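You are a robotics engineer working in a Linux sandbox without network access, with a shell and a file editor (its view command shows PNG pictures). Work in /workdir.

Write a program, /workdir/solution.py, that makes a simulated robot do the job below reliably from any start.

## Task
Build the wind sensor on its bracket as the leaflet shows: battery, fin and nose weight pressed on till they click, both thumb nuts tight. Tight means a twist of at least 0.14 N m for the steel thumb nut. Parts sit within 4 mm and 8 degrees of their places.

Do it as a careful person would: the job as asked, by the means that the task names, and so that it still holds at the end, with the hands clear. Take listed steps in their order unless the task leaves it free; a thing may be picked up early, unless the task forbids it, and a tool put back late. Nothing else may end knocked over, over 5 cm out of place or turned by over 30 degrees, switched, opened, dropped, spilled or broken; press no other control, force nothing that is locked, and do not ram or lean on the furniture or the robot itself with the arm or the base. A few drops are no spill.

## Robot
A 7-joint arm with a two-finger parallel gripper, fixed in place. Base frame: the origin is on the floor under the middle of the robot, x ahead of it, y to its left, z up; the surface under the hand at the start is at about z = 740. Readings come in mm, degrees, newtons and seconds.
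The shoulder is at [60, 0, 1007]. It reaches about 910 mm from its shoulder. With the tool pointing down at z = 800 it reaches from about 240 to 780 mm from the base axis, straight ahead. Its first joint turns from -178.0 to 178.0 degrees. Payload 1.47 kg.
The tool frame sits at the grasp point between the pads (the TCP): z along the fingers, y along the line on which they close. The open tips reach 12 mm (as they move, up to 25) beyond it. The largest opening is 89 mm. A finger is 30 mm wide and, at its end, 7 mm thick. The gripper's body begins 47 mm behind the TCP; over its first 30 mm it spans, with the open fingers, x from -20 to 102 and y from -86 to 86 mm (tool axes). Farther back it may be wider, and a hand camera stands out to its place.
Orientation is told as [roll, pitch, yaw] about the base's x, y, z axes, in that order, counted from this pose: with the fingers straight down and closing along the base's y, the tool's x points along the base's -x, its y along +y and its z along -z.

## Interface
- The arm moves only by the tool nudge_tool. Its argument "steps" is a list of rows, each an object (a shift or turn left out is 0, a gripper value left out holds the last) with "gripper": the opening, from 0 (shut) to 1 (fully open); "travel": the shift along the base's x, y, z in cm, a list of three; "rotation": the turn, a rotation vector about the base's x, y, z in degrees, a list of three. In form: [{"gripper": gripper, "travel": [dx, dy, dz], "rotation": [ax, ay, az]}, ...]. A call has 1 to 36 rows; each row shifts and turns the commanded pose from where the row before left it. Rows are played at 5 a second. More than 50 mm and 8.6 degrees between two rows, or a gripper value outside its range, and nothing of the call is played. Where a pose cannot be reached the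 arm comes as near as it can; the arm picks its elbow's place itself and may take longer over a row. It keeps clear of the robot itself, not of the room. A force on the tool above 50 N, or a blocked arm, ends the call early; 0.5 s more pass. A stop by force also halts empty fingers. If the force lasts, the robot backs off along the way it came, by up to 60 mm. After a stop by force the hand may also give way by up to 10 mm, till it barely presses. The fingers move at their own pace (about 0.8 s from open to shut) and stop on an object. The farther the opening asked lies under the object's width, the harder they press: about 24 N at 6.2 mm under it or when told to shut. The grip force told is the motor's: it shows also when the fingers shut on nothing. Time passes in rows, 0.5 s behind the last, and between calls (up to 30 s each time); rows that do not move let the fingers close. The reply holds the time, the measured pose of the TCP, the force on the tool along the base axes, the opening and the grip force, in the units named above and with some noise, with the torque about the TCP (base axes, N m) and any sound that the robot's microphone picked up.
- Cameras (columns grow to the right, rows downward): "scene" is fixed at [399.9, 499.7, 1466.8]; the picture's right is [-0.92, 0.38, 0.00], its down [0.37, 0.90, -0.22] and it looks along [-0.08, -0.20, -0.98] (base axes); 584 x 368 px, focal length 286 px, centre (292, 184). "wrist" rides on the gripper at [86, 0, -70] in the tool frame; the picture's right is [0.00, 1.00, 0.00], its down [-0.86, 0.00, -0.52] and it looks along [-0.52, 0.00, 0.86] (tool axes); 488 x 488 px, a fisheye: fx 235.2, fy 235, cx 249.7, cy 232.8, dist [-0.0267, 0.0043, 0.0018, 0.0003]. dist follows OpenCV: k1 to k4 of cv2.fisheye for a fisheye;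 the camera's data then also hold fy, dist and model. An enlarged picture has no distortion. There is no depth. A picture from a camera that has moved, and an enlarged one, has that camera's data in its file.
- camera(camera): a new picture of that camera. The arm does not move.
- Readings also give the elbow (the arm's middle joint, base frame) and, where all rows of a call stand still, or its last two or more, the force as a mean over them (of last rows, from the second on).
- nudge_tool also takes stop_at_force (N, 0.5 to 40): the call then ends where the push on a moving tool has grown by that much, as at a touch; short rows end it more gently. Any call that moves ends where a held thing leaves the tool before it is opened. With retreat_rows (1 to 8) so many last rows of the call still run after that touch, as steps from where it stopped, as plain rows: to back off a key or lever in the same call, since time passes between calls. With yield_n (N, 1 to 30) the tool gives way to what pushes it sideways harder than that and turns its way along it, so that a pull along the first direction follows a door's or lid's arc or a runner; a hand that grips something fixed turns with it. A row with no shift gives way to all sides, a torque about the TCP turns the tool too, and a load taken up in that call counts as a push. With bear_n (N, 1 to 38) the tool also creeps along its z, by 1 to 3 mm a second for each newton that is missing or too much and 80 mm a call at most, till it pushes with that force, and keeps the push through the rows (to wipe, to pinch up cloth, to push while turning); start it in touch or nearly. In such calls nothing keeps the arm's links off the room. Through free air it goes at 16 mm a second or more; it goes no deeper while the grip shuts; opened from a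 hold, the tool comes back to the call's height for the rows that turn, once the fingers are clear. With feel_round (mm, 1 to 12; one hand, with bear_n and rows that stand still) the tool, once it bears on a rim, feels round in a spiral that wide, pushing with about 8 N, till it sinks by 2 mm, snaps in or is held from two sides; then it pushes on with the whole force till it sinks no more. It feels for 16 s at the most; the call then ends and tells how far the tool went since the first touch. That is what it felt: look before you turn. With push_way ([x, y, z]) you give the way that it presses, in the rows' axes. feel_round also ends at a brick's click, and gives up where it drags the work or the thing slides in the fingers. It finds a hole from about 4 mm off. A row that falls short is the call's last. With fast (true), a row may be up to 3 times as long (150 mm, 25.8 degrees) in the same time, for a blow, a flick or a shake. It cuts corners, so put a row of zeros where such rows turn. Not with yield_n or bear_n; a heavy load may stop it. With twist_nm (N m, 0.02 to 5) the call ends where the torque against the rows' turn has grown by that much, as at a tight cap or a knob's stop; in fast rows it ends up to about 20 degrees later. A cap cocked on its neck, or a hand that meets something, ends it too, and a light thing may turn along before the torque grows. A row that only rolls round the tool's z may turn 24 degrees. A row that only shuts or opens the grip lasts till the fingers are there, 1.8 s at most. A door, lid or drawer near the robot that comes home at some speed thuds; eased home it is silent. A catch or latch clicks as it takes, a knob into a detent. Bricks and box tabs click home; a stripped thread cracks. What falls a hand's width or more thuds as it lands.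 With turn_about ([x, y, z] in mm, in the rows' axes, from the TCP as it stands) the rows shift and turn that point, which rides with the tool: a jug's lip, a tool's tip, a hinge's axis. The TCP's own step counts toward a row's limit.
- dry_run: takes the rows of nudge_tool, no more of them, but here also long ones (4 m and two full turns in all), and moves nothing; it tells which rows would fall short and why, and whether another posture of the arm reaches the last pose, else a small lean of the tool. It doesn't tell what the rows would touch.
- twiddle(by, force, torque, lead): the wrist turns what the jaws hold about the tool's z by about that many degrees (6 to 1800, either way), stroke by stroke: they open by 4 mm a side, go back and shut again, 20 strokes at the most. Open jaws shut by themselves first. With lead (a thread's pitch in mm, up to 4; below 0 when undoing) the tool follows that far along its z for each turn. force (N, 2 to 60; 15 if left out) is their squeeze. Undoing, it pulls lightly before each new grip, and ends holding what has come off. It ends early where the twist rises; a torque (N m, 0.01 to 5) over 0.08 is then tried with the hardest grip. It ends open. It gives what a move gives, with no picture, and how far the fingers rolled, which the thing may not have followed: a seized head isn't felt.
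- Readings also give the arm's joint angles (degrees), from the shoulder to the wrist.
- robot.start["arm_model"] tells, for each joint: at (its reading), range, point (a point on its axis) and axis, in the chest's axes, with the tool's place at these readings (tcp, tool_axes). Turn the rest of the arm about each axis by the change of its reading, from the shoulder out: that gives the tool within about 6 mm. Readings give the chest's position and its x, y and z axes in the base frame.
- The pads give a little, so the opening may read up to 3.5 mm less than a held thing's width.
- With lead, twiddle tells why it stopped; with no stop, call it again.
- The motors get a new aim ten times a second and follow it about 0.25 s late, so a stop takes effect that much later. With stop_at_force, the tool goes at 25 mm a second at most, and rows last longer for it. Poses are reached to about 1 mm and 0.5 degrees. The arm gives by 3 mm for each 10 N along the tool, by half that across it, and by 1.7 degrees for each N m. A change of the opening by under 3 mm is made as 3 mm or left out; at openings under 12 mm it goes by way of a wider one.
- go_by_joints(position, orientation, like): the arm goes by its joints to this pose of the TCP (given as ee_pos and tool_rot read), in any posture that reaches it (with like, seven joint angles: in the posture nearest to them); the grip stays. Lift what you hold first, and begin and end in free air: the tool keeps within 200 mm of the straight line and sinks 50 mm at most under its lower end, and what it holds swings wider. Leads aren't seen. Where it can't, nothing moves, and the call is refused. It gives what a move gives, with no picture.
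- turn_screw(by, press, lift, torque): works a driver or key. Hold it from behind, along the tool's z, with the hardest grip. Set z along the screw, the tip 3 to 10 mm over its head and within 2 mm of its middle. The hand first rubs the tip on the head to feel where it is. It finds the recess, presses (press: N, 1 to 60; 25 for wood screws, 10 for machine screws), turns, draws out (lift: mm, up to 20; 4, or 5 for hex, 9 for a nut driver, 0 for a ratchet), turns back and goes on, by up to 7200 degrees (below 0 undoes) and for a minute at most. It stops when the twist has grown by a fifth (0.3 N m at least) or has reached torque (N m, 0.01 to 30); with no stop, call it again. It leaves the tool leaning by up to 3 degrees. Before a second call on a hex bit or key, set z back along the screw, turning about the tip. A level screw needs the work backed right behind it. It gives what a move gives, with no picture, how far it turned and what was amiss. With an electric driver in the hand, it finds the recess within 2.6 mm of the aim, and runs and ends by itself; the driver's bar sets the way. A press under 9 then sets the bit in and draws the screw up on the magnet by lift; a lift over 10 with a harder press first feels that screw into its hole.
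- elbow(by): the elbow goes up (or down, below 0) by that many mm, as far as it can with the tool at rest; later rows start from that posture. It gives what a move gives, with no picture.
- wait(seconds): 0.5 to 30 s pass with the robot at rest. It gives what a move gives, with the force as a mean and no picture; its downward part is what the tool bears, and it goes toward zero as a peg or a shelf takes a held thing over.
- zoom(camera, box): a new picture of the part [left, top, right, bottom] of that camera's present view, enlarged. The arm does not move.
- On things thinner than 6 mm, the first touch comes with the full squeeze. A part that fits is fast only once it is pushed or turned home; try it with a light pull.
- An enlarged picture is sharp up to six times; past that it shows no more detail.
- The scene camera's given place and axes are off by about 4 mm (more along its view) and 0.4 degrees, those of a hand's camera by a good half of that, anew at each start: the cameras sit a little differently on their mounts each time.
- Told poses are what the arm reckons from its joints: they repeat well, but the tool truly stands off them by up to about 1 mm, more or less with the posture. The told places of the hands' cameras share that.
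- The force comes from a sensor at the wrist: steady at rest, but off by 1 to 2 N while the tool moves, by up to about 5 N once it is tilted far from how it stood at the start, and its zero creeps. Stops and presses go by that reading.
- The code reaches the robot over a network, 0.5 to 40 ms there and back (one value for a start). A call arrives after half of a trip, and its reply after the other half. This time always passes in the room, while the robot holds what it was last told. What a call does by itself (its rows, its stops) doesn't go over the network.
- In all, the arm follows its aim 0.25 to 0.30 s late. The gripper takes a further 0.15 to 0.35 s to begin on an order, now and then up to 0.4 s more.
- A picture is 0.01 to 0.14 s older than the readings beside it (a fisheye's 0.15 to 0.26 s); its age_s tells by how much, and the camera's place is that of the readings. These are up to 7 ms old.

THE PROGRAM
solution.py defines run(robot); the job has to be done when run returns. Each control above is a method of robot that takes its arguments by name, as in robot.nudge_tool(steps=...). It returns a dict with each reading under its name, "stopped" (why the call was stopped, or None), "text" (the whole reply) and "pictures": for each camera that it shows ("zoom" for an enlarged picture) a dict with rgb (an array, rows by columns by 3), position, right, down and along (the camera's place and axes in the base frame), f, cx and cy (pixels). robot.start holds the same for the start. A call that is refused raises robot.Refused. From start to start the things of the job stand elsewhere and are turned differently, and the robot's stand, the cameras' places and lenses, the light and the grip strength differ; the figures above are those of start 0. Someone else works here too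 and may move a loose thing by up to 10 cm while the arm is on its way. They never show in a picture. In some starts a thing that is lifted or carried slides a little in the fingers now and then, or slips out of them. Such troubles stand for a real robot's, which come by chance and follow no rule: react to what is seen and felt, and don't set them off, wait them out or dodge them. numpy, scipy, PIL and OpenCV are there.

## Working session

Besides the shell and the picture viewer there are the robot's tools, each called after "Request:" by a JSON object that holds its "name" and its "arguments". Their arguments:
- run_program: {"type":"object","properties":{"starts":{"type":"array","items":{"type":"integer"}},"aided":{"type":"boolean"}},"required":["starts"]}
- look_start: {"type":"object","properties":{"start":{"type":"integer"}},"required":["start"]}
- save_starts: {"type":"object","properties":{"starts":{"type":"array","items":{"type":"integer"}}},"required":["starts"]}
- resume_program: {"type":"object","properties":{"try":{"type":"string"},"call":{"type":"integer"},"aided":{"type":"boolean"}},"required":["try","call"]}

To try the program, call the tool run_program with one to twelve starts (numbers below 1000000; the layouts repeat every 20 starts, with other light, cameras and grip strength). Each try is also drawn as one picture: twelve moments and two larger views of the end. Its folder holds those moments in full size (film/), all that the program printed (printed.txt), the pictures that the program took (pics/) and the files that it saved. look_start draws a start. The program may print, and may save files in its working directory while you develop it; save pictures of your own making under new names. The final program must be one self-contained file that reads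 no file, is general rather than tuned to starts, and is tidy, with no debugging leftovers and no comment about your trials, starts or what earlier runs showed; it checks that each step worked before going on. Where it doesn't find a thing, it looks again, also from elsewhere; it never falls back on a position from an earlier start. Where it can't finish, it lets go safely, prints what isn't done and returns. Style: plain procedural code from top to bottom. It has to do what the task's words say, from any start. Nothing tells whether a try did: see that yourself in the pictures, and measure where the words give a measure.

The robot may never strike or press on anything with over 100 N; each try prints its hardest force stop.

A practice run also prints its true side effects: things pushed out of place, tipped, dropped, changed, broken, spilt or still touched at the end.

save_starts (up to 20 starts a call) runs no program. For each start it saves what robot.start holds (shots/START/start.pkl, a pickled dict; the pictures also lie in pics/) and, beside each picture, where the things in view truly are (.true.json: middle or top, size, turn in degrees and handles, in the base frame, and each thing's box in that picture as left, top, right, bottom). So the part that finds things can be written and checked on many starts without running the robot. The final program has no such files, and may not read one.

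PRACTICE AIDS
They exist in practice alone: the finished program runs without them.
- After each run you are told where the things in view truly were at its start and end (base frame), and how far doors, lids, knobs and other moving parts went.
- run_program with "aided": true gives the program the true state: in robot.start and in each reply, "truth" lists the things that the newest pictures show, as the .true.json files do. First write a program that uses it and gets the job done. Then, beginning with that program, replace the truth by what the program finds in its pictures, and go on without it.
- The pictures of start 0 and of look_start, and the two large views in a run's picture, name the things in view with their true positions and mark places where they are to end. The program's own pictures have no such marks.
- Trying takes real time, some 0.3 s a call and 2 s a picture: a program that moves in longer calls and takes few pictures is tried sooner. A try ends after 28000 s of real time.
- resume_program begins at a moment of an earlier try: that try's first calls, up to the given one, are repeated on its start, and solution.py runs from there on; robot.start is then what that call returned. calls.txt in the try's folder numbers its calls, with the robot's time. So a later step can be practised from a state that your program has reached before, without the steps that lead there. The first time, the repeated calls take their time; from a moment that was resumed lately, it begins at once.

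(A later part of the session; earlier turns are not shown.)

View /workdir/pics/m2.png

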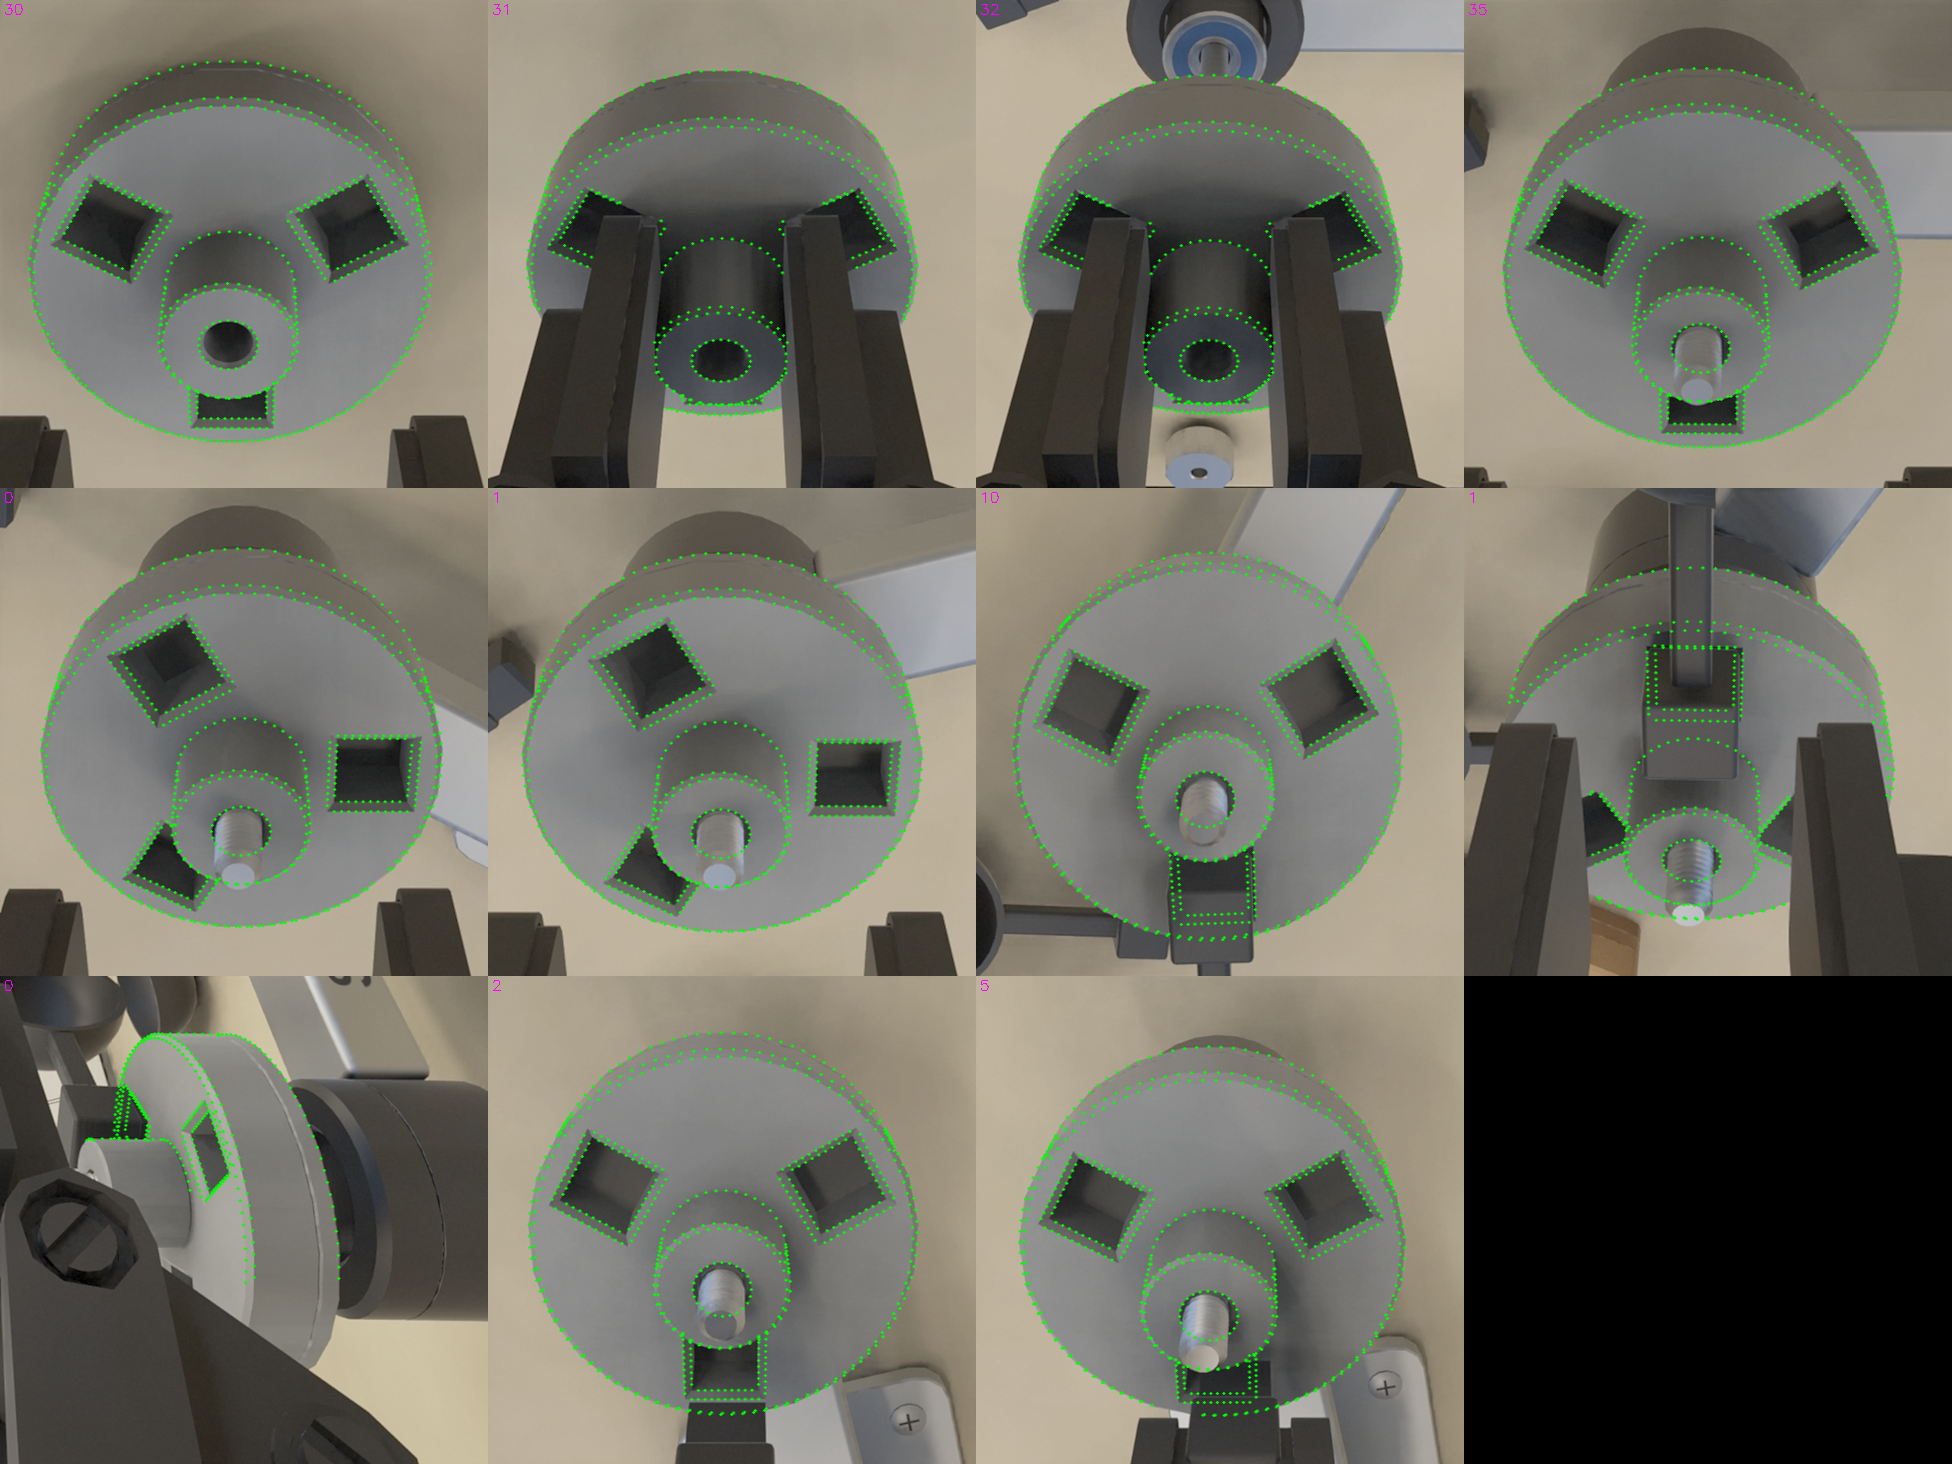

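```bash
cd /workdir/dev; ls -la; cat build.sh; cat a_geom.py b_models.py
```

```text
total 292
drwxr-xr-x 2 agent agent  4096 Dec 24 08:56 .
drwxr-xr-x 8 agent agent  4096 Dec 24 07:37 ..
-rw-r--r-- 1 agent agent  6092 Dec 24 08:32 a_geom.py
-rw-r--r-- 1 agent agent  6216 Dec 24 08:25 b_models.py
-rw-r--r-- 1 agent agent  2912 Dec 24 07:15 base.py
-rwxr-xr-x 1 agent agent   184 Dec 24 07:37 build.sh
-rw-r--r-- 1 agent agent  7580 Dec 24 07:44 c_fit.py
-rw-r--r-- 1 agent agent   440 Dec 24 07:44 cal0.pkl
-rw-r--r-- 1 agent agent 13737 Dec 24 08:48 d_arm.py
-rw-r--r-- 1 agent agent  3970 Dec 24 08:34 dbg.py
-rw-r--r-- 1 agent agent  6525 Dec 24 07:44 dv.py
-rw-r--r-- 1 agent agent  1632 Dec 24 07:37 e1.py
-rw-r--r-- 1 agent agent  1480 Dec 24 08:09 e2.py
-rw-r--r-- 1 agent agent  3420 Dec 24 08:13 e3.py
-rw-r--r-- 1 agent agent  4522 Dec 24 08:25 e4.py
-rw-r--r-- 1 agent agent  3583 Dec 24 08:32 e5.py
-rw-r--r-- 1 agent agent   859 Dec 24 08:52 e6.py
-rw-r--r-- 1 agent agent  5661 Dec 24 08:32 e_hand.py
-rw-r--r-- 1 agent agent  1407 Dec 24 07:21 gr.py
-rw-r--r-- 1 agent agent  1911 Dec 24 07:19 lay.py
-rw-r--r-- 1 agent agent   435 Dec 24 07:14 mont.py
-rw-r--r-- 1 agent agent 97607 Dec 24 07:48 obs7.pkl
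-rw-r--r-- 1 agent agent  1797 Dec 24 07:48 p7.pkl
-rw-r--r-- 1 agent agent  2143 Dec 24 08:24 pf.py
-rw-r--r-- 1 agent agent   953 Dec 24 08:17 sv.py
-rw-r--r-- 1 agent agent   408 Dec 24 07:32 t1.py
-rw-r--r-- 1 agent agent   451 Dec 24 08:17 t10.py
-rw-r--r-- 1 agent agent  3175 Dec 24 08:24 t11.py
-rw-r--r-- 1 agent agent  1437 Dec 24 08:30 t12.py
-rw-r--r-- 1 agent agent   870 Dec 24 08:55 t13.py
-rw-r--r-- 1 agent agent   437 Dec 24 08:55 t14.py
-rw-r--r-- 1 agent agent  2027 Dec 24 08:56 t15.py
-rw-r--r-- 1 agent agent  1301 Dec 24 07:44 t2.py
-rw-r--r-- 1 agent agent   839 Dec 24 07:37 t3.py
-rw-r--r-- 1 agent agent   185 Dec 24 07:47 t4.py
-rw-r--r-- 1 agent agent  1266 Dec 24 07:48 t5.py
-rw-r--r-- 1 agent agent   603 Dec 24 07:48 t6.py
-rw-r--r-- 1 agent agent  1431 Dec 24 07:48 t7.py
-rw-r--r-- 1 agent agent   881 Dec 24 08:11 t8.py
-rw-r--r-- 1 agent agent   431 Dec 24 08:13 t9.py
-rw-r--r-- 1 agent agent  1806 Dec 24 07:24 tri.py
#!/bin/bash
cd /workdir/dev
for f in $(ls [a-m]_*.py) dbg.py "$@"; do grep -v '^from [a-m]_[a-z]* import \*' $f; echo; echo; done > ../solution.py
python3 -m py_compile ../solution.py
"""Builds the wind sensor on its bracket, step by step as the leaflet shows.

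Lengths are in mm and angles in degrees. A pose is a 4 x 4 matrix in the base frame.
Things are found by fitting edge models to the hand camera's pictures; every part is
measured again in the hand before it is fitted, and checked once it is in place.
"""
import itertools
from types import SimpleNamespace

import cv2
import numpy as np
from scipy import ndimage
from scipy.spatial.distance import cdist
from scipy.spatial.transform import Rotation

TABLE = 740.0
UP = np.array([0.0, 0.0, 1.0])


# ---------------------------------------------------------------- poses

def shift(x=0.0, y=0.0, z=0.0):
    T = np.eye(4)
    T[:3, 3] = x, y, z
    return T


def turn(x=0.0, y=0.0, z=0.0):
    """The pose that turns by this rotation vector."""
    T = np.eye(4)
    T[:3, :3] = Rotation.from_rotvec([x, y, z], degrees=True).as_matrix()
    return T


def nudged(T, v):
    """T shifted by v[:3] and turned by v[3:], both in its own axes."""
    return T @ shift(*v[:3]) @ turn(*v[3:])


def inverse(T):
    return np.linalg.inv(T)


def apply(T, points):
    return np.asarray(points, float) @ T[:3, :3].T + T[:3, 3]


def rotvec(R):
    return Rotation.from_matrix(R[:3, :3]).as_rotvec(degrees=True)


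def offset(A, B):
    """How B stands to A: shift and turn in A's axes."""
    D = inverse(A) @ B
    return np.r_[D[:3, 3], rotvec(D)]


def norm(v):
    return np.linalg.norm(v, axis=-1)


def unit(v):
    v = np.asarray(v, float)
    return v / (norm(v)[..., None] + 1e-12)


def wrap(angle, period=360.0):
    return (angle + period / 2) % period - period / 2


def heading(v):
    return np.degrees(np.arctan2(v[1], v[0]))


def yaw_of(T):
    return heading(T[:3, 0])


def lean_of(T):
    return np.degrees(np.arccos(np.clip(T[2, 2], -1, 1)))


def upright(point, yaw=0.0):
    return shift(*point) @ turn(z=yaw)


# ---------------------------------------------------------------- solids and edges

def box(x0, x1, y0, y1, z0, z1):
    """A solid is a box, cut down to a cylinder or a ball where round_in marks axes."""
    return SimpleNamespace(lo=np.array([x0, y0, z0], float), hi=np.array([x1, y1, z1], float),
                           centre=np.zeros(3), round_in=np.zeros(3), radius=0.0)


def cylinder(radius, z0, z1, x=0.0):
    solid = box(x - radius, x + radius, -radius, radius, z0, z1)
    solid.centre, solid.round_in, solid.radius = np.array([x, 0.0, 0.0]), np.array([1.0, 1, 0]), radius
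    return solid


def depth_in(solids, points):
    """How deep the points lie inside the solids (negative: their distance from them)."""
    best = np.full(points.shape[:-1], -np.inf)
    for s in solids:
        out = np.maximum(s.lo - points, points - s.hi)
        if s.radius:
            radial = norm((points - s.centre) * s.round_in) - s.radius
            out[..., 0] = radial
            if not s.round_in[2]:
                out[..., 1] = radial.clip(max=0)
        best = np.maximum(best, -norm(out.clip(min=0)) - out.max(-1).clip(max=0))
    return best


def hidden_by(solids, points, eye, slack=0.35):
    """Which points the solids hide from the eye."""
    ray = eye - points
    length = norm(ray)
    ray = unit(ray) + 1e-9
    hidden = np.zeros(len(points), bool)
    for s in solids:
        a, b = (s.lo + slack - points) / ray, (s.hi - slack - points) / ray
        near, far = np.minimum(a, b).max(1), np.maximum(a, b).min(1)
        if s.radius:
            p, d = (points - s.centre) * s.round_in, ray * s.round_in
            dd, pd = (d * d).sum(1), (p * d).sum(1)
            root = np.sqrt((pd ** 2 - dd * ((p * p).sum(1) - (s.radius - slack) ** 2)).clip(min=0))
            near, far = np.maximum(near, (-pd - root) / dd), np.minimum(far, (-pd + root) / dd)
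        hidden |= (far > near.clip(min=0) + 1e-6) & (near < length)
    return hidden


def line(a, b, step=1.5):
    """An edge is rows of a point and its tangent."""
    a, b = np.array(a, float), np.array(b, float)
    n = max(2, int(norm(b - a) / step))
    along = (np.arange(n)[:, None] + 0.5) / n
    return np.c_[a + (b - a) * along, np.tile(unit(b - a), (n, 1))]


def outline(corners, trim=0.0, step=1.5):
    corners = np.array(corners, float)
    pairs = zip(corners, np.roll(corners, -1, 0))
    return np.vstack([line(a + unit(b - a) * trim, b - unit(b - a) * trim, step) for a, b in pairs])


def rectangle(x0, x1, y0, y1, z, trim=0.5, step=1.5):
    return outline([(x0, y0, z), (x1, y0, z), (x1, y1, z), (x0, y1, z)], trim, step)


def uprights(x0, x1, y0, y1, z0, z1, step=1.5):
    return np.vstack([line((x, y, z0), (x, y, z1), step) for x in (x0, x1) for y in (y0, y1)])


def box_edges(x0, x1, y0, y1, z0, z1, trim=1.0, step=1.5):
    return np.vstack([rectangle(x0, x1, y0, y1, z0, trim, step), rectangle(x0, x1, y0, y1, z1, trim, step),
                      uprights(x0, x1, y0, y1, z0 + trim, z1 - trim, step)])


def circle(radius, z, x=0.0, y=0.0):
    a = np.linspace(0, 2 * np.pi, int(12 + 3.2 * radius), endpoint=False)
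    return np.c_[x + radius * np.cos(a), y + radius * np.sin(a), z + 0 * a, -np.sin(a), np.cos(a), 0 * a]


def moved_edge(T, edge):
    return np.c_[apply(T, edge[:, :3]), edge[:, 3:] @ T[:3, :3].T]


def silhouette(solid, eye):
    """The edge along which a round solid turns away from the eye."""
    to_eye = (eye - solid.centre) * solid.round_in
    ratio = min(solid.radius / (norm(to_eye) + 1e-9), 1.0)
    facing, spread = unit(to_eye), np.sqrt(1 - ratio ** 2)
    if solid.round_in[2]:
        u = unit(np.cross(facing, [1.0, 0.01, 0.02]))
        ring = np.eye(4)
        ring[:3] = np.c_[u, np.cross(facing, u), facing, solid.centre + facing * solid.radius * ratio]
        edge = moved_edge(ring, circle(solid.radius * spread, 0))
        return edge[((edge[:, :3] > solid.lo) & (edge[:, :3] < solid.hi - [0, 1, 0])).all(1)]
    feet = [solid.centre + solid.radius * (facing * ratio + side * spread * np.cross(UP, facing)) for side in (-1, 1)]
    return np.vstack([line(f + UP * (solid.lo[2] + 1), f + UP * (solid.hi[2] - 1.5)) for f in feet])
from a_geom import *
# ---------------------------------------------------------------- the things

def skin(solids, step):
    """Points all over the surfaces of the solids."""
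    points = []
    for s in solids:
        axes = [np.linspace(a, b, int(np.ceil((b - a) / step)) + 1) for a, b in zip(s.lo, s.hi)]
        grid = np.stack(np.meshgrid(*axes), -1).reshape(-1, 3)
        grid = grid[((grid == s.lo) | (grid == s.hi)).any(1)]
        if s.radius:
            out = (grid - s.centre) * s.round_in
            grid = grid - out * (1 - s.radius / (norm(out) + 1e-9)).clip(min=0)[:, None]
        points.append(grid)
    return np.vstack(points)


def thing(solids, edges, rounds=(), step=3.5, symmetry=360, **more):
    """A model: its solids, its sharp edges, and the round solids whose silhouettes show."""
    return SimpleNamespace(solids=list(solids), edges=list(edges), rounds=list(rounds),
                           skin=skin(solids, step), symmetry=symmetry, **more)


def frame_of(x, y, hole_x, hole_y, z0, z1, at=0.0):
    """Four walls round a rectangular hole."""
    return [box(at - x, at + x, -y, -hole_y, z0, z1), box(at - x, at + x, hole_y, y, z0, z1),
            box(at - x, at - hole_x, -y, y, z0, z1), box(at + hole_x, at + x, -y, y, z0, z1)]


POSTS = [cylinder(19.95, 26, 55, -120), cylinder(19.95, 26, 89, 120),
         cylinder(2.87, 56, 105.5, -120), cylinder(2.87, 90, 139.5, 120)]
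BRACKET = thing(
    [box(-48, 48, -35, 35, 0, 6), cylinder(14, 6, 26), box(-102, 102, -10, 10, 26, 42), box(-23, 23, -16, 16, 26, 42)]
    + frame_of(23.3, 16.3, 19.4, 12.4, 42, 55) + POSTS,
    [rectangle(-11.1, -6.9, -4.1, 4.1, 42.05, step=0.7), rectangle(6.9, 11.1, -4.1, 4.1, 42.05, step=0.7),
     circle(2, 105.8, -120), circle(2, 139.8, 120), circle(12.54, 55.9, -120), circle(12.54, 89.9, 120),
     circle(19.97, 54.3, -120), circle(19.97, 88.3, 120), rectangle(-19.5, 19.5, -12.5, 12.5, 56),
     rectangle(-23.3, 23.3, -16.3, 16.3, 54.5, 4), rectangle(-47.7, 47.7, -34.7, 34.7, 5.7, 9, 3),
     circle(20, 26, -120), circle(20, 26, 120)], POSTS)


def round_thing(steps, circles, symmetry=0, **more):
    """A turned part: (radius, foot, top) of each step, and (radius, height) of each circular edge."""
    solids = [cylinder(*step) for step in steps]
    return thing(solids, [circle(*c) for c in circles], solids, symmetry=symmetry, **more)


BATTERY = thing([box(-18, 18, -11, 11, 0, 32)], [box_edges(-17.8, 17.8, -10.8, 10.8, 0.2, 31.9, 1.5)], symmetry=180)
BEARING = round_thing([(11, 0, 21.2)], [(8.92, 22.05), (5.6, 22.05), (3.33, 21), (10.97, 21.3), (11, 0.45)])
NUT = round_thing([(13.9, 4, 15)], [(12.92, 16), (3.92, 16), (3.3, 15.3), (13.7, 4)])
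NUT.solids.append(cylinder(8, 0, 4))
NOSE = round_thing([(10, 0, 18)], [(7, 22), (9.9, 0.3)])
NOSE.solids.append(cylinder(7, 18, 22))

SOCKETS = [turn(z=angle) @ shift(18.4, 0, 14) for angle in (30, 150, 270)]
SOCKET_MOUTH = [rectangle(-6.23, 6.23, -6.23, 6.23, 0, step=1), rectangle(-5.2, 5.2, -5.2, 5.2, -1, step=1)]
HUB = round_thing([(27.95, 0, 13.2), (9, 14, 27.9)], [(27.94, 13.2), (27.94, 0), (8.98, 27.45), (3.8, 28), (9, 14)], 120)
HUB.edges += [moved_edge(socket, edge) for socket in SOCKETS for edge in SOCKET_MOUTH]

VANE_ROUNDS = [cylinder(9.9, 0, 28), cylinder(9.9, 0, 11.8, -51), cylinder(4, 12, 23, -51)]
VANE = thing(VANE_ROUNDS + [box(-42, 94, -5.8, 5.8, 0, 11.8), box(93.6, 128.7, -6.9, 6.9, 0, 15.3)],
             [circle(9.93, 27.8), circle(3.1, 27.7), circle(9.9, 11.8, -51), circle(2.8, 24.1, -51), circle(9.9, 0.2, -51),
              rectangle(99, 124.7, -2.2, 2.2, 15.5, step=1), box_edges(93.6, 128.7, -6.9, 6.9, 0.2, 15.5, 2)]
             + [line((a, y, z), (b, y, z), 2.5) for y in (-5.8, 5.8) for z in (0.2, 11.8) for a, b in ((-42, -10), (10, 93))],
             VANE_ROUNDS)

FIN_OUTLINE = [(-18, 0), (18, 0), (30, 27), (30, 72), (12, 72)]
FIN = thing([box(-12, 12, -2, 2, -12, 0)] + [box(-18 + (z + 6) / 2.4, min(30, 18 + (z + 6) / 2.25), -2, 2, z, z + 12) for z in range(0, 72, 12)],
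            [outline([(x, y, z) for x, z in FIN_OUTLINE], 1) for y in (-2, 2)])
FIN_STAND = thing([box(-40, 40, -25, 25, 0, 17)], [rectangle(-39.8, 39.8, -24.8, 24.8, z, 5, 2.5) for z in (0.3, 16.8)])

BOWL = box(31.8, 71.8, -3.1, 16.9, -13.3, 26.7)
BOWL.centre, BOWL.round_in, BOWL.radius = np.array([51.8, -3.1, 6.7]), np.ones(3), 19.87
RIM = shift(*BOWL.centre) @ turn(x=90)
CUP = thing([box(-6, 6, -5.6, 5.6, 0, 13.2), box(-5, 5, -5, 5, -10.8, 0), box(6, 33, -2, 2, 3.9, 9.7), BOWL],
            [box_edges(-5.95, 5.95, -5.56, 5.56, 0.1, 13.17, step=1), uprights(-5, 5, -5, 5, -8.5, -0.5, 1),
             rectangle(-3.9, 3.9, -3.9, 3.9, -10.8, step=1), rectangle(-5, 5, -5, 5, -9.6, step=1),
             moved_edge(RIM, circle(20, 0)), moved_edge(RIM, circle(18.3, 0))]
            + [line((7, y, z), (31, y, z)) for y in (-2, 2) for z in (3.9, 9.7)], [BOWL])
CUP_STAND = thing([box(-95, 95, -38, 38, 0, 5), box(-95, 95, -38, -8, 0, 20), box(-95, 95, -1, 5, 0, 23.5)],
                  [rectangle(-95, 95, -38, 38, 0.3, 5, 4), rectangle(-95, 95, -38, -8, 20, 5, 4), rectangle(-95, 95, -1, 5, 23.5, 1, 4)]
                  + [moved_edge(shift(x, -23, 20), SOCKET_MOUTH[0]) for x in (-65, -5, 55)], step=5)

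LEAFLET = thing([box(-210, 210, -96, 96, 0, 10)] + [box(-210, 210, -100 + 19.3 * k, 96, 0, 26.5 * (k + 1)) for k in range(10)], [], step=20)


def tip_of(opening):
    """How far the fingertips reach beyond the TCP: they swing on links."""
    return np.sqrt(55.0 ** 2 - (opening / 2 - 9) ** 2) - 29.6


def hand_solids(opening):
    tip, half = tip_of(opening), opening / 2
    solids = [box(-27, 27, -52, 52, -100, -47), box(-37, 37, -52, 52, -190, -100), box(70, 108, -17, 17, -100, -64),
              box(30, 80, -7, 7, -125, -85), box(-56, -30, -19, 19, -122, -81)]
    for x, y0, y1, z0, z1 in ((15, half, half + 6.5, tip - 40, tip), (8.5, half + 6, half + 13.5, tip - 42, tip - 9),
                              (15, half + 2, half + 19, tip - 53, tip - 39), (15, half / 2, half + 30, -60, tip - 52),
                              (8, half, 53 + 0.39 * opening, -90, -34 - 0.2 * opening)):
        solids += [box(-x, x, y0, y1, z0, z1), box(-x, x, -y1, -y0, z0, z1)]
    return solids
```

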